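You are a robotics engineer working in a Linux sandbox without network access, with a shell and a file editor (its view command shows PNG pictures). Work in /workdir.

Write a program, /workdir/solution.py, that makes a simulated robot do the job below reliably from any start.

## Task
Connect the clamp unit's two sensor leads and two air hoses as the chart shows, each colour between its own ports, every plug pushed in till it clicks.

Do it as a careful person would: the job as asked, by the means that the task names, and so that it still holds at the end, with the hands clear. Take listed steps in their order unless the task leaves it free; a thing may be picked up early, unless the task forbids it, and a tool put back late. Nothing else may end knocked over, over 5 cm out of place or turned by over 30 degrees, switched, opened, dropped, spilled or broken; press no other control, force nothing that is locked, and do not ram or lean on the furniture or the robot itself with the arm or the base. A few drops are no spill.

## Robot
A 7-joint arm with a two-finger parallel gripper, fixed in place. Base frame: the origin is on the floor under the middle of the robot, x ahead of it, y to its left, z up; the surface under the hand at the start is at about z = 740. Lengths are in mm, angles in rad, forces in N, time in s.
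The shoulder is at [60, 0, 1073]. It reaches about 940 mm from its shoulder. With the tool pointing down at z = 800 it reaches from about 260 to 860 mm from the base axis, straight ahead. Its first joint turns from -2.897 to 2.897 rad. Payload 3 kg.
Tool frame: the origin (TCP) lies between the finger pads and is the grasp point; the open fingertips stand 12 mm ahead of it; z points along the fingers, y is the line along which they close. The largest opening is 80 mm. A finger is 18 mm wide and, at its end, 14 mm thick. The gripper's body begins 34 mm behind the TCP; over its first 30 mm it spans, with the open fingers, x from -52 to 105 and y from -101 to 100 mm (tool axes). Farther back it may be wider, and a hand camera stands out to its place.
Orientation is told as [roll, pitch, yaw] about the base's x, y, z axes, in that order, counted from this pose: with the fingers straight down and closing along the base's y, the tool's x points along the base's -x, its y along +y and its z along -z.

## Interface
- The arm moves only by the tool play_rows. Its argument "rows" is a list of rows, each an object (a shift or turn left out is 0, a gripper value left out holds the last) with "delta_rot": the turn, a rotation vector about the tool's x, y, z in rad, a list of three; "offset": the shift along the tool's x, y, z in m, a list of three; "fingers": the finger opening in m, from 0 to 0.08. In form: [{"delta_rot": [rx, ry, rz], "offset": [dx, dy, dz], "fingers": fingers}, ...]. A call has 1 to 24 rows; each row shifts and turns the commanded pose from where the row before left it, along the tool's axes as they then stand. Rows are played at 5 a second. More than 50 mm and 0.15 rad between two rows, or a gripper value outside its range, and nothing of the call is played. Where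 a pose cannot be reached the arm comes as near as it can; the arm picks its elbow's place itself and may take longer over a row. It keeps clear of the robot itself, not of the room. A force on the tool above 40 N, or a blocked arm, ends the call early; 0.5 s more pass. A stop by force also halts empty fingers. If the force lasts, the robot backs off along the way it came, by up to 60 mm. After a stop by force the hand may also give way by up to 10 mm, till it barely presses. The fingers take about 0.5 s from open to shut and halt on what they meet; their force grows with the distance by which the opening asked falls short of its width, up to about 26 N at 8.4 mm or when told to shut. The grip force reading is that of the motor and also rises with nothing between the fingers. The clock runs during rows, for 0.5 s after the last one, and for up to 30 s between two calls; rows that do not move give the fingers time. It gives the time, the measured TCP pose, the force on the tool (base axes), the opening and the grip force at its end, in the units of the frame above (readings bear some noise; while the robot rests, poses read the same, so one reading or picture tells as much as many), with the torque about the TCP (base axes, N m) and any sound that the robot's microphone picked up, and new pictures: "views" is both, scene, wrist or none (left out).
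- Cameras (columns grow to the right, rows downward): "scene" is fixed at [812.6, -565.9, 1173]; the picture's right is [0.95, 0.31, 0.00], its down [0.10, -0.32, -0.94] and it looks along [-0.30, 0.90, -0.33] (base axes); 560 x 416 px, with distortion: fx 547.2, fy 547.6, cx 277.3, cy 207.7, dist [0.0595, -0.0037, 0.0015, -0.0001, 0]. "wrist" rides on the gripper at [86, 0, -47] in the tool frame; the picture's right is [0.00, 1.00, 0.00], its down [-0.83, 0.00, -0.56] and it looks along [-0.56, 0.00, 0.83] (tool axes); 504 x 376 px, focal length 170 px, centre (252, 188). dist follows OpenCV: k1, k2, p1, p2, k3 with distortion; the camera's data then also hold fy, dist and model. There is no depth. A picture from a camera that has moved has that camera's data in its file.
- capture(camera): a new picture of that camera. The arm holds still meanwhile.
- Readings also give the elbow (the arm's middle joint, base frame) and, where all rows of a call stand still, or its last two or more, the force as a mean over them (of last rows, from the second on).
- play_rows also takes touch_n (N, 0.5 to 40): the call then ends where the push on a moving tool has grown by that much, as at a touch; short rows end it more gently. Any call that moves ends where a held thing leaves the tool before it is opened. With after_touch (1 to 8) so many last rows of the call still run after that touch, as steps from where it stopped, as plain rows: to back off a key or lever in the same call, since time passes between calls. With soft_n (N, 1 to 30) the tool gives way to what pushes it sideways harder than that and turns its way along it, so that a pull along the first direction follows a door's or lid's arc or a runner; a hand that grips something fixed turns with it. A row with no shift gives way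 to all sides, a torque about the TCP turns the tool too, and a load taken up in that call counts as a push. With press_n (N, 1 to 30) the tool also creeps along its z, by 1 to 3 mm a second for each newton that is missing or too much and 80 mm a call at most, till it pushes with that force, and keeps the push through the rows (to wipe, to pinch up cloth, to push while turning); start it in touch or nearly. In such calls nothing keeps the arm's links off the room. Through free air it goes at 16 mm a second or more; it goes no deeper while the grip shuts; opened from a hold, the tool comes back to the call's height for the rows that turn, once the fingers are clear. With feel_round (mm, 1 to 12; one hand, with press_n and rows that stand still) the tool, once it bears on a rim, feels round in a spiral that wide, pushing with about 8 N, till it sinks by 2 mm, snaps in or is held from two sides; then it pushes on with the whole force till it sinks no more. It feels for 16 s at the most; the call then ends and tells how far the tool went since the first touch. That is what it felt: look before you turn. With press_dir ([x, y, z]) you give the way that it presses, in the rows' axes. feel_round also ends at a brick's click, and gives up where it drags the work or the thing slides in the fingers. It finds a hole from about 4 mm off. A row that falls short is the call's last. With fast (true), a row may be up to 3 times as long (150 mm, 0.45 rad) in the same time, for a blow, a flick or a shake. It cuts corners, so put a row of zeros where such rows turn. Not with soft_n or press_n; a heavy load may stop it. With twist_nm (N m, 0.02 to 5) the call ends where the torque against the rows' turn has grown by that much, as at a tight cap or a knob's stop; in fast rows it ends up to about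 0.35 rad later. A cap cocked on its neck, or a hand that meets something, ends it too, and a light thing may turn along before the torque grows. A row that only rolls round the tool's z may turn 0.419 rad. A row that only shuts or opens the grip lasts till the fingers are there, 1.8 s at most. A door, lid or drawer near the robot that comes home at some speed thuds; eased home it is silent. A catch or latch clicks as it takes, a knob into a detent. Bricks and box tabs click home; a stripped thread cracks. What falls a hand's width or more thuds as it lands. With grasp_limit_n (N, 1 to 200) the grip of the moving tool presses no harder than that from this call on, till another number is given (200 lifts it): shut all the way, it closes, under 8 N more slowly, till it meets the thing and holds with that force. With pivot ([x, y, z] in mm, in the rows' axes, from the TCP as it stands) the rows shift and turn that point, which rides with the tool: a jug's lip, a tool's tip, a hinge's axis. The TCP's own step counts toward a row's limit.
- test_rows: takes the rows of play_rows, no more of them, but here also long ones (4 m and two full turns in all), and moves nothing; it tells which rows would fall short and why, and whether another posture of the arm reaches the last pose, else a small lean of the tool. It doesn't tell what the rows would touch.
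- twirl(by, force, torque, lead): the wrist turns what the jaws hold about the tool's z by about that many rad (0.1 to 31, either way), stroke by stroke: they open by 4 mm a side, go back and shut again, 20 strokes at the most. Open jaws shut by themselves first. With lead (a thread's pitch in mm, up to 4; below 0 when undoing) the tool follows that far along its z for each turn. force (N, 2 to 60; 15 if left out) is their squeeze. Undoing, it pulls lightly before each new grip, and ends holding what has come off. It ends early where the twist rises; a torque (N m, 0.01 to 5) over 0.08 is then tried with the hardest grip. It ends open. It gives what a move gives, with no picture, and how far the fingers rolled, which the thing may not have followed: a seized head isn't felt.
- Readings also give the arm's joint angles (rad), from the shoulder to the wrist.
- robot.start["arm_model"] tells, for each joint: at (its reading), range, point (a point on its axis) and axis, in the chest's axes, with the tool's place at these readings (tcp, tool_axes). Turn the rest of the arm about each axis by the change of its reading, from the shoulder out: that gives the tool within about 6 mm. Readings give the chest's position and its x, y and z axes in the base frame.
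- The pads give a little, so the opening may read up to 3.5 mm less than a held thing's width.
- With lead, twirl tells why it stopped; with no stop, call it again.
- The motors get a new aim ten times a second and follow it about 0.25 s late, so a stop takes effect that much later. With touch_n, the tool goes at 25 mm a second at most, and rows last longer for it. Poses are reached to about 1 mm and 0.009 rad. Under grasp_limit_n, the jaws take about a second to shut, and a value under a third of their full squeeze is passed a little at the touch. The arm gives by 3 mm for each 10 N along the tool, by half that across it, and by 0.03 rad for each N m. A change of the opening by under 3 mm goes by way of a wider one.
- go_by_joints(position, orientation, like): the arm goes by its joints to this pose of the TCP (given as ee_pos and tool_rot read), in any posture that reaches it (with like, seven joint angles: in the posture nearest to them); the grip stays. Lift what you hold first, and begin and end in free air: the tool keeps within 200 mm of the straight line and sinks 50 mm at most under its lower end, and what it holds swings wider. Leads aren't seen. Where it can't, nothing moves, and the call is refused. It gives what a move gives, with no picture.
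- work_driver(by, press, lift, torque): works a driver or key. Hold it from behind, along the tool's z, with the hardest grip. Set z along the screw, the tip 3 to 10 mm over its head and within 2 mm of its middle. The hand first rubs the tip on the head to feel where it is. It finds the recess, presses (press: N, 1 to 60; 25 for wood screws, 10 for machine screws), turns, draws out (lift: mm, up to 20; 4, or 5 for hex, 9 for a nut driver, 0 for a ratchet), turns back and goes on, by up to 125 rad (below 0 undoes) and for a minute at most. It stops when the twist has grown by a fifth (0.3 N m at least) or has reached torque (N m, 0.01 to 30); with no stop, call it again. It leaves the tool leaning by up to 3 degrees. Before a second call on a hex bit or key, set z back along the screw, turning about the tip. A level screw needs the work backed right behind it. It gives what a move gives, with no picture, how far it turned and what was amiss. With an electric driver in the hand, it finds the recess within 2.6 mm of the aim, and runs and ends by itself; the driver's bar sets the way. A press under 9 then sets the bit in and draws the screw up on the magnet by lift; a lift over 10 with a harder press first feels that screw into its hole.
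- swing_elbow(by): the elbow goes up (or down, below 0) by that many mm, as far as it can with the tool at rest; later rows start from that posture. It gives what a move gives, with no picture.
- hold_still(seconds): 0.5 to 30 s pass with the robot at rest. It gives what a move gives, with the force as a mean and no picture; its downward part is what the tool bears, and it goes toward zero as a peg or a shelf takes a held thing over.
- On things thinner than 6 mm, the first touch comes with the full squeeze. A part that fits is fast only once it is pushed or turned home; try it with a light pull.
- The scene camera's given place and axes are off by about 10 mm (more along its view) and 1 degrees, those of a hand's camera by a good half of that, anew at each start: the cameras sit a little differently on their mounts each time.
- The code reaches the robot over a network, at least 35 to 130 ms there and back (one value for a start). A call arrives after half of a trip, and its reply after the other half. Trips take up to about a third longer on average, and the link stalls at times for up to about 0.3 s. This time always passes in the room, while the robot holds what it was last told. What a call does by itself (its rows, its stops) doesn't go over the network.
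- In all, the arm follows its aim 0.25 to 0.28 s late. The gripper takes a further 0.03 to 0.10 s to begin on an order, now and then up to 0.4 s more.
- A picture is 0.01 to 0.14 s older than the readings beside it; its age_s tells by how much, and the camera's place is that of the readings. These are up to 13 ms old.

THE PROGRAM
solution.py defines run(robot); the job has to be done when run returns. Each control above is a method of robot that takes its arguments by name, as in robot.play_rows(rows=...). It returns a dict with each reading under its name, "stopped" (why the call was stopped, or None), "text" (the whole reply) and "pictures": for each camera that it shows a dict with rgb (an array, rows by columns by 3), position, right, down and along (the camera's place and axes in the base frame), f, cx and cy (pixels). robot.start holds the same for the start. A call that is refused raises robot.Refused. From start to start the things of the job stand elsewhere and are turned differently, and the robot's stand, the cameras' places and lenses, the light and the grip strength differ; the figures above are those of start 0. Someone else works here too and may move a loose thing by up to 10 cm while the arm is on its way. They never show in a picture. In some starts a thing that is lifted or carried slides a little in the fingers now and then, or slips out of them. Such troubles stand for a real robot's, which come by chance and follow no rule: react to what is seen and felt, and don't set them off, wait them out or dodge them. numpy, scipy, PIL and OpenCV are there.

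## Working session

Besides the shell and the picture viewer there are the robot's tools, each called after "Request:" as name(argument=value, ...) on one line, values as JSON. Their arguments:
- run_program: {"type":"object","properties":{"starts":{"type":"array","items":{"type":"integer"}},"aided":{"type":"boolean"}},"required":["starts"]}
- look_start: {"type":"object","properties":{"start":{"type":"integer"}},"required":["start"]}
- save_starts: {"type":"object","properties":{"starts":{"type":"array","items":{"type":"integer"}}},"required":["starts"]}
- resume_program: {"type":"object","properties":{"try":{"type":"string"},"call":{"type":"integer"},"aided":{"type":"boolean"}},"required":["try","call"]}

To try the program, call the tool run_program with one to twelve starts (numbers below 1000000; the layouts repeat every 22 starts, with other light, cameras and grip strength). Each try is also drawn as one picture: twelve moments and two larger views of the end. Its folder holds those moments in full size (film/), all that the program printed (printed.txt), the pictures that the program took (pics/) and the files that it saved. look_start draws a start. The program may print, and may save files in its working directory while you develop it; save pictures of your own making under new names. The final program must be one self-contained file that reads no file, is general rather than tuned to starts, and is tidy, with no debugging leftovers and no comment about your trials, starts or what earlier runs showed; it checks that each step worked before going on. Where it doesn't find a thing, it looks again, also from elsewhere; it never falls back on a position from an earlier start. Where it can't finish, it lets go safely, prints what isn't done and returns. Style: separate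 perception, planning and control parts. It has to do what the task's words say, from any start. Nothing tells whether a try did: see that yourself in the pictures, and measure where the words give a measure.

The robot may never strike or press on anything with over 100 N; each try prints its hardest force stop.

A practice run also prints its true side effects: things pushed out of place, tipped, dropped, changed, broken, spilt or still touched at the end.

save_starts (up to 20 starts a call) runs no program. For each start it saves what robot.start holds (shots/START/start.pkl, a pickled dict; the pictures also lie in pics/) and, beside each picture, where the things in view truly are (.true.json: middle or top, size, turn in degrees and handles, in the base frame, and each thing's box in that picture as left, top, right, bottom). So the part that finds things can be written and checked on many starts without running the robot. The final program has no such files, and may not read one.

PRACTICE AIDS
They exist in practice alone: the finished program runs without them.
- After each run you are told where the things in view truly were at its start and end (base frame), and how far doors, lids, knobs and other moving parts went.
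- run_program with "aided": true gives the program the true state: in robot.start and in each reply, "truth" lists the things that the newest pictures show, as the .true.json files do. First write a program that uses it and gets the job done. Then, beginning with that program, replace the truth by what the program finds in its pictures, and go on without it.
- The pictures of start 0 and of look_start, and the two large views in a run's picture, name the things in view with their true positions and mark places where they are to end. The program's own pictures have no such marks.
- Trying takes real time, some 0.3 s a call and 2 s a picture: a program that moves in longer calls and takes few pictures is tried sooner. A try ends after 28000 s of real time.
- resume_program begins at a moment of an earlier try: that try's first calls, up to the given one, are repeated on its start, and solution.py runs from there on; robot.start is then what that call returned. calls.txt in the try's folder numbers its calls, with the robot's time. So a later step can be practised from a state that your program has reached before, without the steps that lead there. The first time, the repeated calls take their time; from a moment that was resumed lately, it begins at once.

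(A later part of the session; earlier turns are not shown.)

```bash
cd /workdir && cat src/60_plan.py
```

```text
# ======================================================================================
# Planning
# ======================================================================================

WRIST_BEHIND, WRIST_ASIDE = 207.0, 88.0     # from the TCP: along the tool, and towards the shoulder
WRIST_REACH, NEAREST = 703.0, 300.0         # from the shoulder; the TCP from the shoulder's axis
WRIST_MIDDLE, WRIST_RANGE = 0.785, 2.7      # of the tool's yaw less its bearing from the shoulder
PITCHES = (0.0, -0.12, -0.24)               # the tool leans back to reach farther
SKEWS = (0.0, 0.2, 0.38, 0.55)              # between the fingers and a cable that they pinch
OPENING = 24.0                              # of the fingers, to go round a plug or a cable
GRIP_BEHIND = 4.0                           # the TCP behind a held plug's middle
HOVER = 30.0                                # over a grip, for a close look
PINCH_GAP = 1.3                             # under the fingertips as they pinch a cable on the bench
DRAG_LIFT = 17.0                            # of the fingers while they draw a cable
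BUNCHED = 38.0                              # between two plugs that leave a finger no room
PARTING_RISE = 90.0                         # lifts one end of a lead off the other
HOIST, HOIST_REACH = 435.0, 690.0           # over the bench, where a lead hangs free; the reach up there
HANG_BEHIND = 40.0                          # a hanging lead behind the TCP
FRONT_LIMIT = -215.0                        # before the ports: cables are not drawn nearer to the bench's edge
MARGIN = 6.0                                # between the hand and the equipment
DEAR = 200.0                                # the cost of a step that is not likely to work


def box_points(low, high, step):
    """Points on a box's faces."""
    points = lattice(*[np.linspace(a, b, int(np.ceil((b - a) / step)) + 1) for a, b in zip(low, high)])
    return points[(np.isclose(points, low) | np.isclose(points, high)).any(1)]


HAND_POINTS = np.concatenate([box_points(low, high, 12.0 if high[2] > -60 else 30.0)
                              for low, high in hand_boxes(OPENING)])
PLUG_POINTS = box_points((BOOT_END, -7, -7), (NUT_FRONT + 13, 7, 7), 7.0)


def wrist_turn(tool):
    """How far the wrist's last joint is from the middle of its range."""
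    return wrap(tool_yaw(tool) - yaw_of(tool.origin - SHOULDER) - WRIST_MIDDLE)


def reachable(tool, spare=0.0):
    along = tool.axes[:, 2]
    wrist = tool.origin - WRIST_BEHIND * along - SHOULDER
    aside = wrist - (wrist @ along) * along
    wrist = wrist - WRIST_ASIDE * aside / np.linalg.norm(aside)
    return (np.linalg.norm(wrist) < WRIST_REACH - spare and abs(wrist_turn(tool)) < WRIST_RANGE
            and np.linalg.norm((tool.origin - SHOULDER)[:2]) > NEAREST)


def perch(bearing, pitch=-0.1):
    """A pose high over the bench, well clear of all that stands on it."""
    return tool_pose(SHOULDER + 440 * heading(bearing), bearing, pitch)


def glide(start, goal, step=25.0):
    """Poses on the straight way to the goal, turning the way round that the wrist allows."""
    shift, tip = goal.origin - start.origin, tool_pitch(goal) - tool_pitch(start)
    turn = (wrist_turn(goal) - wrist_turn(start)
            + wrap(yaw_of(goal.origin - SHOULDER) - yaw_of(start.origin - SHOULDER)))
    count = int(np.ceil(max(np.linalg.norm(shift) / step, np.hypot(turn, tip) / 0.13, 1)))
    return [tool_pose(start.origin + share * shift, tool_yaw(start) + share * turn, tool_pitch(start) + share * tip)
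            for share in np.arange(1, count) / count] + [goal]


def arch(start, goal, rise):
    """Poses that lift a pinched cable and take it to over the goal, so much higher midway."""
    poses = [start] + glide(start, goal, 15)
    lifts = DRAG_LIFT + rise * np.sqrt(np.abs(np.sin(np.linspace(0, np.pi, len(poses)))))
    return [pose.moved(UP * lift) for pose, lift in zip(poses, lifts)]


@dataclass
class Site:
    """The equipment on the bench, the wiring that is asked for, and the colour in each port so far."""
    unit: Pose
    chart: Pose
    wiring: dict
    connected: dict = field(default_factory=dict)

    @property
    def bench(self):
        return self.unit.origin[2] - PORT_HEIGHT

    def free_ports(self, colour):
        return [port for port in self.wiring[colour] if port not in self.connected]

    def seats(self, colour):
        """The poses of a lead's plugs that are in their ports."""
        return [self.seated(port) for port in self.wiring[colour] if port in self.connected]

    def anchors(self, colour):
        return [seat.origin for seat in self.seats(colour)]

    def before(self, place, yaw=0.0, pitch=0.0, roll=0.0):
        return tool_pose(self.unit.to_world(place), facing(self.unit) + yaw, pitch, roll)

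    def over_bench(self, place, yaw, pitch, gap):
        """The tool's pose with the fingers' lowest corner so far over the bench."""
        return at_height(tool_pose(place, yaw, pitch),
                         self.bench + gap + FINGERTIP * np.cos(pitch) + 9 * abs(np.sin(pitch)))

    def seated(self, port, out=0.0):
        """The pose of a plug in a port, or so far out of it."""
        return lying(self.unit.to_world([PORTS[port], -NUT_FRONT - out, 0]), facing(self.unit))

    def solids(self):
        plugs = [Solid.box(self.seated(port), (BOOT_END - 8, -7, -7), (NUT_FRONT, 7, 7)) for port in self.connected]
        return unit_solids(self.unit) + [chart_solid(self.chart)] + plugs

    def clearance(self, tools, held=None):
        """The least distance of the hand, and of a plug in it, from the equipment."""
        points = HAND_POINTS if held is None else np.r_[HAND_POINTS, held.to_world(PLUG_POINTS)]
        points = np.concatenate([tool.to_world(points) for tool in tools])
        return min(solid.distance(points).min() for solid in self.solids())

    def route(self, start, goal, height, held=None):
        """A clear way that rises to at least this height, crosses the bench and ends over the goal."""
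        depths = [self.unit.to_local(tool.origin)[1] for tool in (start, goal)]
        for rise in (0, 25, 60, 120):
            first, last = (at_height(tool, max(height + rise, tool.origin[2])) for tool in (start, goal))
            needed = min(MARGIN, self.clearance([first, last], held)) - 0.5
            for lane in (-50, -90, -130):
                corners = [tool.moved(self.unit.axes[:, 1] * min(lane - depth, 0))
                           for tool, depth in zip((first, last), depths)]
                way = glide(first, corners[0]) + glide(*corners) + glide(corners[1], last)
                if needed > 0 and self.clearance(way, held) >= needed:
                    return [first] + way
        raise Trouble("there is no clear way for the hand")

    def towing_route(self, start, last, held):
        """A way for a plug that tows its lead: wide round the unit's corner, to leave the lead in the open."""
        first = at_height(start, last.origin[2])
        aside = (start.origin - last.origin) @ self.unit.axes[:, 0]
        wide = last.moved(self.unit.axes @ [0.15 * aside, -100 * ramp(abs(aside), 80, 250), 0])
        plate = unit_solids(self.unit)[0]
        for back in np.arange(0, 240, 30):
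            corner = first.moved(-back * self.unit.axes[:, 1])
            gaps = plate.distance(np.linspace(*(at_height(tool, self.bench + 5).origin for tool in (corner, wide))))
            way = glide(first, corner) + glide(corner, wide) + glide(wide, last)
            if gaps.min() > 30 and reachable(corner) and reachable(wide) and self.clearance(way, held) > MARGIN:
                return [first] + way
        return self.route(start, last, last.origin[2], held)

    def hoisting_route(self, start, goal, hoist, held):
        """A way that lifts a lead till it hangs free of the others, and lays it out towards the goal."""
        inward, outward = self.unit.axes[:, 1], (hoist.middle - SHOULDER) * [1, 1, 0]
        middle = SHOULDER + outward * min(1.0, HOIST_REACH / np.linalg.norm(outward))
        top = at_height(tool_pose(middle, tool_yaw(start)), self.bench + HOIST)
        over = at_height(tool_pose(hoist.landing + HANG_BEHIND * inward, tool_yaw(goal)), self.bench + HOIST)
        corner = top.moved(inward * min((over.origin - top.origin) @ inward, 0))
        for rise in (50, 150, 280):
            stops = [start, start.moved(UP * rise), at_height(top, self.bench + 300), top, corner, over, goal]
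            way = [pose for pair in zip(stops, stops[1:]) for pose in glide(*pair)]
            if self.clearance(way, held) > min(MARGIN, self.clearance([start, goal], held)) - 0.5:
                return way
        raise Trouble("there is no clear way to lift the lead")

    def lookout_over(self, place, height=105.0):
        """A pose from which the hand's camera sees a place from near by; None if there is none."""
        x, y, _ = self.unit.to_local(place)
        poses = (self.before((x, y - back, height)) for back in np.arange(45, 300, 20))
        return next((pose for pose in poses if reachable(pose) and self.clearance([pose]) > 15), None)


@dataclass
class Hoist:
    """Lift a lead over its middle till it hangs free, and set its lower plug down on the landing."""
    middle: np.ndarray
    landing: np.ndarray


@dataclass
class Grasp:
    """Take a plug and put it into a port."""
    colour: str
    plug: Pose
    port: str
    tool: Pose
    cost: float
    hoist: Hoist = None


@dataclass
class Drag:
    """Pinch a cable and draw it, so that its plug comes to where it can be taken."""
    colour: str
    tool: Pose
    goal: Pose
    cost: float
    rise: float = 0.0


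@dataclass
class Clutter:
    """Points of what lies on the bench."""
    cables: np.ndarray
    plugs: np.ndarray

    @classmethod
    def of(cls, leads, other_than=None, apart_from=None):
        """Of the leads other than that of one colour, apart from one plug."""
        leads = [lead for colour, lead in leads.items() if colour != other_than]
        plugs = [plug.to_world(PLUG_POINTS) for lead in leads for plug in lead.plugs if plug is not apart_from]
        none = [np.zeros((0, 3))]
        return cls(np.concatenate(none + [lead.points for lead in leads]), np.concatenate(none + plugs))


def count_under(tool, points, lowest=-18.0):
    """How many points lie under or between the open fingers, no lower than this from the TCP."""
    local = tool_pose(tool.origin, tool_yaw(tool)).to_local(points)
    return int(((np.abs(local[:, :2]) < (11, OPENING / 2 + 16)).all(1) & (-local[:, 2] > lowest)).sum())


def gaps_to(points, line):
    """Each point's distance on the bench from the nearest of the line's points."""
    return np.linalg.norm(points[:, None, :2] - line[:, :2], axis=2).min(1, initial=np.inf)


def lengths_along(points, start):
    """How far each of a cable's points is from a start, along the cable."""
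    points = np.r_[[start], points]
    gaps = np.linalg.norm(points[:, None] - points, axis=2)
    bridges = minimum_spanning_tree(gaps).toarray() > 0
    return dijkstra(gaps * ((gaps < 12) | bridges), directed=False, indices=0)[1:]


def tries_near(tried, place):
    return int((gaps_to(np.reshape(tried, (-1, 3)), place[None]) < 20).sum())


def best_grip(site, plug, clutter, spare=0.0):
    """The cost and the tool's pose of the best grip on a plug; no pose if there is none.

    The fingers stay above cables that lie under them.
    """
    options = []
    for turn, pitch in lattice((0.0, 0.15, -0.15, 0.3, -0.3), PITCHES):
        pose = (plug.to_world([-GRIP_BEHIND, 0, 0]), yaw_of(plug.axes[:, 0]) + turn, pitch)
        cables, plugs = (count_under(tool_pose(*pose), points) for points in (clutter.cables, clutter.plugs))
        hooked = count_under(tool_pose(*pose), clutter.cables, lowest=12)
        cost = 45 * abs(turn) + 60 * abs(pitch) + np.sqrt([cables, plugs, hooked]) @ [5, 50, 20]
        options.append((cost, site.over_bench(*pose, 4.8 if cables > 2 else 2.0 + 4 * pitch)))
    for cost, tool in sorted(options, key=lambda option: option[0]):
        if reachable(tool, spare) and site.clearance([tool]) > MARGIN + spare - 1:
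            return cost, tool
    return np.inf, None


def best_pinch(site, leads, colour, cable, indices, tried):
    """The cost, the tool's pose and the index of the best pinch on a stretch of cable, or None."""
    own, foreign, plugs = leads[colour].points, Clutter.of(leads, colour).cables, Clutter.of(leads).plugs
    options = []
    for i in indices[indices < len(cable) - 3]:
        yaw = yaw_of(cable[i - 2] - cable[i + 2])
        bend = abs(wrap(yaw_of(cable[i - 3] - cable[i]) - yaw_of(cable[i] - cable[i + 3])))
        beside = own[gaps_to(own, cable[max(i - 6, 0):i + 7]) > 6]
        gap = max(cable[i, 2] - site.bench - 10, PINCH_GAP)
        cost = 0.6 * i + 10 * bend + 45 * tries_near(tried, cable[i])
        for turn in SKEWS + tuple(-np.array(SKEWS[1:])) + (np.pi,):
            level = tool_pose(cable[i], yaw + turn)
            counts = [count_under(level, points) for points in (beside, foreign, plugs)]
            hooked = count_under(level, np.r_[beside, foreign], lowest=16)      # would rest on the pads
            price = cost + np.sqrt(counts) @ [15, 35, 50] + 60 * np.sqrt(hooked) + 25 * min(abs(turn), 0.55)
            options += [(price + 60 * abs(pitch), site.over_bench(cable[i], yaw + turn, pitch, gap), i)
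                        for pitch in PITCHES]
    options.sort(key=lambda option: option[0])
    return next((option for option in options
                 if reachable(option[1], 2) and site.clearance([option[1]]) > MARGIN + 3), None)


def is_raised(site, pinch):
    """Whether a pinch is meant for a cable that does not lie on the bench."""
    return pinch.origin[2] > site.bench + FINGERTIP + 5


def pinches_anywhere(site, leads, colour, tried):
    """The best pinch on each stretch where a lead's cable runs nearly straight and level."""
    points = leads[colour].points
    for point in thinned(points, 12):
        near = points[gaps_to(points, point[None]) < 16]
        if len(near) >= 9:
            _, spread, axes = np.linalg.svd(near - near.mean(0), full_matrices=False)
            if spread[1] < 0.35 * spread[0] and abs(axes[0, 2]) < 0.6:
                stretch = near.mean(0) + np.outer(np.arange(-15, 16, 5), axes[0])
                yield from filter(None, [best_pinch(site, leads, colour, stretch, np.array([3]), tried)])


def trail(plug, pinch, shift, leash=0.0):
    """A plug's last pose and its track, as the cable that it trails on is drawn along a line."""
    track = [plug.origin[:2]]
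    leash = max(leash, np.linalg.norm(pinch[:2] - track[0]))
    for share in np.linspace(0.1, 1, 10):
        hand = (pinch + share * shift)[:2]
        away = track[-1] - hand
        track.append(hand + away * min(1.0, leash / max(np.hypot(*away), 1.0)))
    track = np.c_[track, np.full(len(track), plug.origin[2])]
    moved = np.linalg.norm(track[-1] - track[0]) > 5
    return lying(track[-1], yaw_of(away)) if moved else plug, track


def sweeping(site, others, track):
    """The price of drawing something through other cables; higher where they stand off the bench."""
    heights = others.cables[gaps_to(others.cables, track) < 14, 2] - site.bench
    return 1.5 * np.sqrt(len(heights)) + 6 * np.sqrt((heights > 15).sum())


def changes_side(site, anchor, before, after):
    """Whether a loose plug passes under its own cable, where that leaves its port, or ends there."""
    before, after = (np.array([before, after]) - anchor) @ site.unit.axes[:, 0]
    return after * np.sign(before) < 30


def drag_options(site, leads, colour, index, port, pinch):
    """The drags from one pinch: a first price, the tool's goal, and what would become of the plug."""
    cost, tool, i = pinch
    lead = leads[colour]
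    plug, slack = lead.plugs[index], CABLE_LENGTH - 5.0 * i
    others = Clutter.of(leads, colour)
    for distance, turn in lattice((40, 65, 90, 120, 160, 200, 250, 310), np.linspace(-1.8, 1.8, 13)):
        shift = -distance * heading(facing(site.unit) + turn)
        hand = tool.origin + shift
        drawn, track = trail(plug, tool.origin, shift)
        x, y, _ = site.unit.to_local(drawn.origin)
        if (drawn is plug or y < -160 or site.unit.to_local(hand)[1] < FRONT_LIMIT
                or any(np.linalg.norm(hand - anchor) > slack - 30 for anchor in site.anchors(colour))):
            continue
        mates = [trail(mate, tool.origin, shift, slack - 130)[0] for mate in lead.plugs if mate is not plug]
        bunching = sum(max(BUNCHED - np.linalg.norm(mate.origin - drawn.origin), 0) for mate in mates)
        swept = sweeping(site, others, np.r_[track, np.linspace(tool.origin, hand, 11)])
        askew = abs(wrap(yaw_of(drawn.axes[:, 0]) - facing(site.unit)))
        astray = max((x - UNIT_MIDDLE) * np.sign(UNIT_MIDDLE - PORTS[port]) - 40, 0)
        looped = any(changes_side(site, anchor, plug.origin, drawn.origin) for anchor in site.anchors(colour))
        price = (cost + 0.05 * distance + 0.02 * abs(x - PORTS[port]) + 0.3 * astray + 0.3 * max(y + 60, 0)
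                 + 8 * askew + 5 * bunching + swept + 40 * looped)
        swing = wrap(yaw_of(drawn.origin - hand) - yaw_of(plug.origin - tool.origin))
        around = replace(others, plugs=np.concatenate([others.plugs] + [mate.to_world(PLUG_POINTS) for mate in mates]))
        yield price, tool, tool_pose(hand, tool_yaw(tool) + swing, tool_pitch(tool)), drawn, track, around


def plan_drag(site, leads, colour, index, port, tried):
    """The best drag for one plug; None if there is none."""
    pinches = [best_pinch(site, leads, colour, leads[colour].cables[index], np.arange(*stretch), tried)
               for stretch in ((3, 10), (10, 20), (20, 34), (34, 46))]
    options = [option for pinch in pinches if pinch
               for option in drag_options(site, leads, colour, index, port, pinch)]
    best = None
    for price, tool, goal, drawn, track, around in sorted(options, key=lambda option: option[0]):
        if best is not None and 30 + price > best.cost:
            break
        gaps = np.min([solid.distance(track) for solid in site.solids()], axis=0)
        rubbing = max(min(gaps[0], 12) - gaps.min(), 0)
        if reachable(goal) and rubbing < 20:
            cost = 30 + price + 4 * rubbing + min(best_grip(site, drawn, around, 18)[0], 60)
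            if (best is None or cost < best.cost) and site.clearance(glide(tool, goal)) > MARGIN - 2:
                best = Drag(colour, tool, goal, cost)
    return best


def is_bunched(lead):
    return len(lead.plugs) == 2 and np.linalg.norm(lead.plugs[0].origin - lead.plugs[1].origin) < BUNCHED


def parting_steps(site, leads, colour, tried):
    """The drags that lift one end of a lead off the other, on which it may be hooked, and lay it aside."""
    lead, others, steps = leads[colour], Clutter.of(leads, colour), []
    for plug, cable in zip(lead.plugs, lead.cables):
        pinch = best_pinch(site, leads, colour, cable, np.arange(6, 26), tried)
        if pinch is None:
            continue
        cost, tool, _ = pinch
        outward = tool.axes[:, 1] * np.sign(tool.axes[:, 1] @ (tool.origin - lead.points.mean(0)))
        for distance in (40, 60, 80):
            goal, laid = tool.moved(distance * outward), plug.moved(distance * outward)
            way = arch(tool, goal, PARTING_RISE) + [goal]
            x, y, _ = site.unit.to_local(goal.origin)
            room = min(solid.distance(laid.origin) for solid in site.solids())
            swept = sweeping(site, others, np.linspace(goal.origin, laid.origin, 6))
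            outlying = 0.2 * max(abs(x - UNIT_MIDDLE) - 300, 0) + 0.3 * max(abs(y + 90) - 60, 0)
            price = cost + swept + outlying + 0.5 * (80 - distance) + 40 * ramp(room, 50, 25)
            if room > 25 and y > FRONT_LIMIT and all(map(reachable, way)) and site.clearance(way) > MARGIN:
                steps.append(Drag(colour, tool, goal, 20 + price, PARTING_RISE))
    return steps


def tug_options(site, others, pinch, end, tail):
    """The tugs from one pinch, priced by where they would leave the end that trails so far behind it."""
    cost, tool, _ = pinch
    for distance, turn in lattice((50, 90, 140, 200, 260, 320), np.linspace(0, 2 * np.pi, 28, endpoint=False)):
        hand = tool.origin + distance * heading(turn)
        if not -180 < site.unit.to_local(hand)[1] < -95:
            continue
        drawn, track = trail(lying(end, 0.0), tool.origin, hand - tool.origin, tail)
        room, moved = gaps_to(track[-1:], others.cables)[0], np.linalg.norm(drawn.origin - end)
        swept = 0 if is_raised(site, tool) else sweeping(site, others, np.linspace(tool.origin, hand, 21))
        price = (cost + 0.3 * tail + 0.05 * distance + swept + 70 * ramp(room, 70, 10)
                 + 0.3 * abs(site.unit.to_local(drawn.origin)[1] + 120) + 80 * ramp(moved, 60, 0))
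        swing = wrap(yaw_of(drawn.origin - hand) - yaw_of(end - tool.origin))
        yield price, tool, site.over_bench(hand, tool_yaw(tool) + swing, tool_pitch(tool), PINCH_GAP)


def plan_tug(site, leads, colour, tried):
    """A drag that draws any stretch of a lead into the open, for when its plugs can't be got at."""
    lead, others, options = leads[colour], Clutter.of(leads, colour), []
    if len(lead.points) < 20:
        return None
    roots = [seat.to_world([BOOT_END, 0, 0]) for seat in site.seats(colour)]
    lengths = lengths_along(lead.points, (roots or lead.points)[0])
    if not roots:
        lengths = lengths_along(lead.points, lead.points[lengths.argmax()])
    end = lead.points[np.argsort(lengths)[-4]]
    for pinch in pinches_anywhere(site, leads, colour, tried):
        length = lengths[gaps_to(lead.points, pinch[1].origin[None]).argmin()]
        tail = 0.8 * max(CABLE_LENGTH - length, 0)
        options += [option + (0.85 * length,) for option in tug_options(site, others, pinch, end, tail)]
    for price, tool, goal, leash in sorted(options, key=lambda option: option[0]):
        rise = min(tool.origin[2] - goal.origin[2], 60.0) if is_raised(site, tool) else 0.0
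        way = arch(tool, goal, rise) + [goal]
        spans = [[np.linalg.norm(pose.origin - root) for pose in way] for root in roots]
        if (all(max(span) <= max(span[0], leash) for span in spans) and all(map(reachable, way))
                and site.clearance(way) > MARGIN - 2):
            return Drag(colour, tool, goal, DEAR / 2 + price, rise)
    return None


def plan_grasp(site, leads, colour, plug, port, tried):
    """The best grasp of one plug; None if there is none. Failed tries speak against it."""
    cost, tool = best_grip(site, plug, Clutter.of(leads, apart_from=plug), 3)
    return None if tool is None else Grasp(colour, plug, port, tool, cost + 25 * tries_near(tried, plug.origin) ** 2)


def assign_ports(site, plugs, ports):
    """Pairs plugs (by index) with ports so that the lead won't cross itself; the leading plug is first."""
    across = [site.unit.to_local(plug.origin)[0] for plug in plugs]
    order, ports = np.argsort(across), sorted(ports, key=PORTS.get)
    if plugs and np.mean(across) < np.mean([PORTS[port] for port in ports]):
        order, ports = order[::-1], ports[::-1]
    return list(zip(order, ports))


def low_steps(site, leads, colour, tried):
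    """The steps that leave a lead on the bench."""
    steps = []
    for rank, (index, port) in enumerate(assign_ports(site, leads[colour].plugs, site.free_ports(colour))):
        options = [plan_grasp(site, leads, colour, leads[colour].plugs[index], port, tried)]
        if options[0] is None or options[0].cost > 35:
            options.append(plan_drag(site, leads, colour, index, port, tried))
        steps += [replace(step, cost=step.cost + 80 * rank) for step in filter(None, options)]
        if any(step.cost < 80 for step in steps):
            break
    return steps


def open_spots(site, others):
    """Places on the bench before the unit, and what speaks against laying a plug on each."""
    places = lattice(np.arange(-200, 541, 30), (-110, -135, -160), [PLUG_RADIUS - PORT_HEIGHT])
    spots = site.unit.to_world(places)
    grips = [best_grip(site, lying(spot, yaw_of(site.unit.axes[:, 0])), others, 12)[0] for spot in spots]
    room = gaps_to(spots, np.r_[others.cables, others.plugs])
    return spots, 60 * ramp(room, 70, 10) + np.minimum(grips, 60) + 0.1 * np.abs(places[:, 1] + 130)


def hoist_steps(site, leads, colour, tried):
    """The grasps that lift a lead clear of the others on the way to its first port."""
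    lead, others, steps = leads[colour], Clutter.of(leads, colour), []
    spots, prices = open_spots(site, others)
    prices += 200 * (gaps_to(spots + HANG_BEHIND * site.unit.axes[:, 1], SHOULDER[None]) > HOIST_REACH + 20)
    across = site.unit.to_local(spots)[:, 0]
    for port, other in (site.wiring[colour], site.wiring[colour][::-1]):
        end = site.seated(port, 45).origin
        backwards = (across - PORTS[port]) * (PORTS[other] - PORTS[port]) < 0
        crossed = [(gaps_to(np.r_[others.cables, others.plugs], np.linspace(spot, end, 20)) < 12).sum()
                   for spot in spots]
        spans = gaps_to(spots, end[None])
        costs = prices + 40 * backwards + 0.4 * np.abs(spans - 260) + 200 * ramp(spans, 280, 330) + 5 * np.sqrt(crossed)
        hoist = Hoist(lead.points.mean(0), spots[costs.argmin()])
        grasps = filter(None, [plan_grasp(site, leads, colour, plug, port, tried) for plug in lead.plugs])
        steps += [replace(grasp, cost=30 + 0.5 * costs.min() + grasp.cost, hoist=hoist) for grasp in grasps]
    return steps


def resting_pose(site, leads, step, tried):
    """Where to lay down a plug that did not go in. A begun lead is drawn straight, to undo loops."""
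    if not site.anchors(step.colour):
        return site.over_bench(site.seated(step.port, 100).origin, facing(site.unit), 0, 2)
    anchor, along = site.anchors(step.colour)[0], site.unit.axes[:, 0]
    spots, prices = open_spots(site, Clutter.of(leads, step.colour))
    sides = np.sign((spots - anchor) @ along)
    backwards = sides != np.sign((site.seated(step.port).origin - anchor) @ along)
    failures = (sides[:, None] == np.sign((np.array(tried) - anchor) @ along)).sum(1)
    spot = spots[np.argmin(prices + np.abs(gaps_to(spots, anchor[None]) - 255) + 50 * backwards + 35 * failures)]
    return best_grip(site, lying(spot, yaw_of(spot - anchor)), Clutter.of({}))[1]


def loose_points(site, leads, colour):
    """Points of the other leads that still have a loose end."""
    clutter = Clutter.of({other: lead for other, lead in leads.items() if site.free_ports(other)}, colour)
    return np.r_[clutter.cables, clutter.plugs]


def tangles(site, leads, colour):
    """Whether another loose lead lies across this one, or between it and its ports."""
    own = Clutter.of({colour: leads[colour]})
    ends = [site.seated(port, 100).origin for port in site.wiring[colour]]
    hull = cv2.convexHull(np.r_[own.cables, own.plugs, ends][:, :2].astype(np.float32))
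    return sum(cv2.pointPolygonTest(hull, (x, y), False) > 0 for x, y, _ in loose_points(site, leads, colour)) > 4


def crosses_itself(lead):
    cables = [cable[:, :2] for cable in lead.cables if len(cable) > 2] or [np.zeros((0, 2))]
    points = np.concatenate([cable[1:-1] for cable in cables])
    ways = np.concatenate([cable[2:] - cable[:-2] for cable in cables])
    ways /= np.linalg.norm(ways, axis=1, keepdims=True)
    return ((np.linalg.norm(points[:, None] - points, axis=2) < 4) & (np.abs(ways @ ways.T) < 0.85)).any()


def buries(site, leads, colour):
    """Whether a plug of another lead lies where this one's loop is to be."""
    low, high = sorted(PORTS[port] for port in site.wiring[colour])
    places = site.unit.to_local(Clutter.of(leads, colour).plugs)
    return ((places[:, :2] > (low - 30, -210)) & (places[:, :2] < (high + 30, -10))).all(1).any()


def plan_step(site, leads, colour, tried):
    """The cheapest next step with one lead; None if there is none."""
    if len(leads[colour].points) == 0:
        return None
    steps = low_steps(site, leads, colour, tried)
    if not site.anchors(colour) and (tangles(site, leads, colour) or crosses_itself(leads[colour])):
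        steps = [replace(step, cost=step.cost + 40) for step in steps if isinstance(step, Drag)]
        steps += hoist_steps(site, leads, colour, tried)
    if is_bunched(leads[colour]):
        steps = [replace(step, cost=step.cost + 60 * isinstance(step, Drag)) for step in steps]
        steps += parting_steps(site, leads, colour, tried)
    return min(steps, key=lambda step: step.cost, default=None)


def next_colours(site, setbacks):
    """The leads to choose from: those of the first kind that is still loose, unless they keep failing."""
    def urgency(colour):
        return setbacks[colour] // 8, is_air_port(site.wiring[colour][0])

    waiting = [colour for colour in site.wiring if site.free_ports(colour)]
    return [colour for colour in waiting if urgency(colour) == min(map(urgency, waiting))]


def choose_step(site, leads, steps):
    """Of the steps for several leads: one that is begun first, or the one on top, or the nearer one."""
    def cost(step):
        colour = step.colour
        away = abs(site.unit.to_local(step.tool.origin)[0] - UNIT_MIDDLE)
        missing = len(site.free_ports(colour)) - len(leads[colour].plugs)
        begun = bool(site.anchors(colour)) and not tangles(site, leads, colour)
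        return (0.4 * step.cost + 6 * min(leads[colour].covered, 6) + 0.2 * away + 40 * missing
                + 60 * buries(site, leads, colour) - 130 * begun)

    return min(steps, key=cost)
```

```bash
cd /workdir && cat src/90_job.py
```

```text
class Job:
    """Takes one step after another, looking anew before each, till all ports hold their plugs."""
    MOST_STEPS, MOST_SETBACKS = 100, 24

    def __init__(self, arm, site):
        self.arm, self.site, self.hand = arm, site, Hand(arm, site)
        self.setbacks = dict.fromkeys(site.wiring, 0)       # steps with a lead since its last plug went in
        self.failures = dict.fromkeys(site.wiring, 0)       # its steps that failed in a row
        self.tried = []                                     # where the fingers went since a plug last went in
        self.doubtful, self.strained = set(), set()         # ports to make sure of by touch: now, and at the end
        self.felt = set()                                   # those that were made sure of
        self.sounds_heeded = 0

    def plan(self, colours, leads):
        """Chooses the next step with one of these leads. For one that is stuck, that is a tug."""
        site = self.site
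        steps = {colour: plan_step(site, leads, colour, self.tried) for colour in colours}
        costs = {colour: np.inf if step is None else step.cost + 70 * (self.failures[colour] % 3)
                 for colour, step in steps.items()}
        for colour, cost in costs.items():
            if cost > DEAR and len(leads[colour].points) and (site.anchors(colour) or min(costs.values()) > DEAR):
                tug = plan_tug(site, self.hand.trace(leads, colour), colour, self.tried)
                note("tug", colour=colour, instead=cost, cost=tug and tug.cost, rise=tug and tug.rise)  # DEV
                if tug is not None and tug.cost < cost:
                    steps[colour] = tug
        keep("leads", (dict(self.site.connected), list(self.tried), {c: (_plain(l.plugs), l.cables, l.covered, l.points, l.distance) for c, l in leads.items()}))  # DEV
        for colour, step in steps.items(): note("ends", colour=colour, at=" ".join(place_of(self.site, plug) for plug in leads[colour].plugs), covered=leads[colour].covered, step=type(step).__name__, cost=step and step.cost, landing=getattr(step, 'hoist', None) and self.site.unit.to_local(step.hoist.landing)[:2], port=getattr(step, "port", ""))  # DEV
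        if not any(steps.values()):
            for colour in colours:
                self.setbacks[colour] += 4
            raise Trouble("no way was found to a plug of the %s lead" % " or ".join(colours))
        return choose_step(site, leads, filter(None, steps.values()))

    def advance(self, colours):
        """Connects one plug of these leads, or brings it to a better place."""
        hand = self.hand
        leads = hand.find_leads(colours, thorough=min(self.setbacks[colour] for colour in colours) // 3)
        step = self.plan(colours, leads)
        note("chosen", colour=step.colour, kind=type(step).__name__, rise=getattr(step, "rise", ""), cost=step.cost)  # DEV
        self.setbacks[step.colour] += 1
        self.failures[step.colour] += 1
        self.tried.append(step.tool.origin)
        if isinstance(step, Drag):
            hand.pinch(step)
            hand.drag(step)
        else:
            self.connect(step, leads)
        self.failures[step.colour] = 0

    def connect(self, step, leads):
        hand = self.hand
        hand.take(step)
        hand.carry(step)
        try:
            hand.insert(step.colour, step.port)
        except Trouble:
            hand.put_down_at = resting_pose(self.site, leads, step, self.tried)
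            raise
        self.setbacks[step.colour] = 0
        self.tried.clear()

    def inspect(self):
        """Looks at the connected ports and gives those whose plug does not show as home."""
        site, amiss = self.site, set()
        for air in (False, True):
            ports = [port for port in site.connected if is_air_port(port) == air]
            if not ports:
                continue
            sight = self.hand.sight_from(site.before((np.mean([PORTS[port] for port in ports]), -10, 95)))
            for port in ports:
                out, quality = sight.seat_fit(site.connected[port], site.seated(port))
                note("seat", port=port, out=out, quality=quality)  # DEV
                if quality < 0.5 or out > 0.9:
                    amiss.add(port)
        return amiss

    def step(self):
        """Does the next thing; tells whether there is more to do."""
        self.arm.unwind()
        colours = next_colours(self.site, self.setbacks)
        if self.arm.heard(self.sounds_heeded, "pop"):       # a plug has left its catch
            self.sounds_heeded, self.felt = len(self.arm.sounds), set()
            self.doubtful = self.inspect() or set(self.site.connected)
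        elif self.doubtful:
            port = self.doubtful.pop()
            self.hand.push_again(port)
            self.felt.add(port)
        elif colours:
            if min(self.setbacks[colour] for colour in colours) >= self.MOST_SETBACKS:
                return False
            self.advance(colours)
        else:
            self.doubtful = ((self.inspect() | self.strained) & set(self.site.connected)) - self.felt
            return bool(self.doubtful)
        return True

    def run(self):
        for _ in range(self.MOST_STEPS):
            try:
                if not self.step():
                    break
            except (Trouble, ValueError, self.arm.robot.Refused) as trouble:
                print("Setback:", trouble)
                note("trouble", text=str(trouble))  # DEV
                if "force" in str(self.arm.reply["stopped"]):       # a lead may have pulled at its plugs
                    self.strained, self.felt = set(self.site.connected), set()
                self.hand.let_go()
        self.arm.move(*self.hand.way_to(self.site.before(MIDDLE_PLACE)))


def run(robot):
    arm, site = Arm(robot), None
    try:
        site = survey(arm)
        keep("site", (arm.mount, site.unit, site.chart))  # DEV
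        Job(arm, site).run()
    except (Trouble, robot.Refused) as trouble:
        print("Stopped:", trouble)
    if site is None:
        print("Not done: no lead is connected.")
        return
    missing = ["%s to %s" % (colour, port) for colour in site.wiring for port in site.free_ports(colour)]
    print("Not done: " + ", ".join(missing) if missing else "All eight plugs have clicked into their ports.")
```

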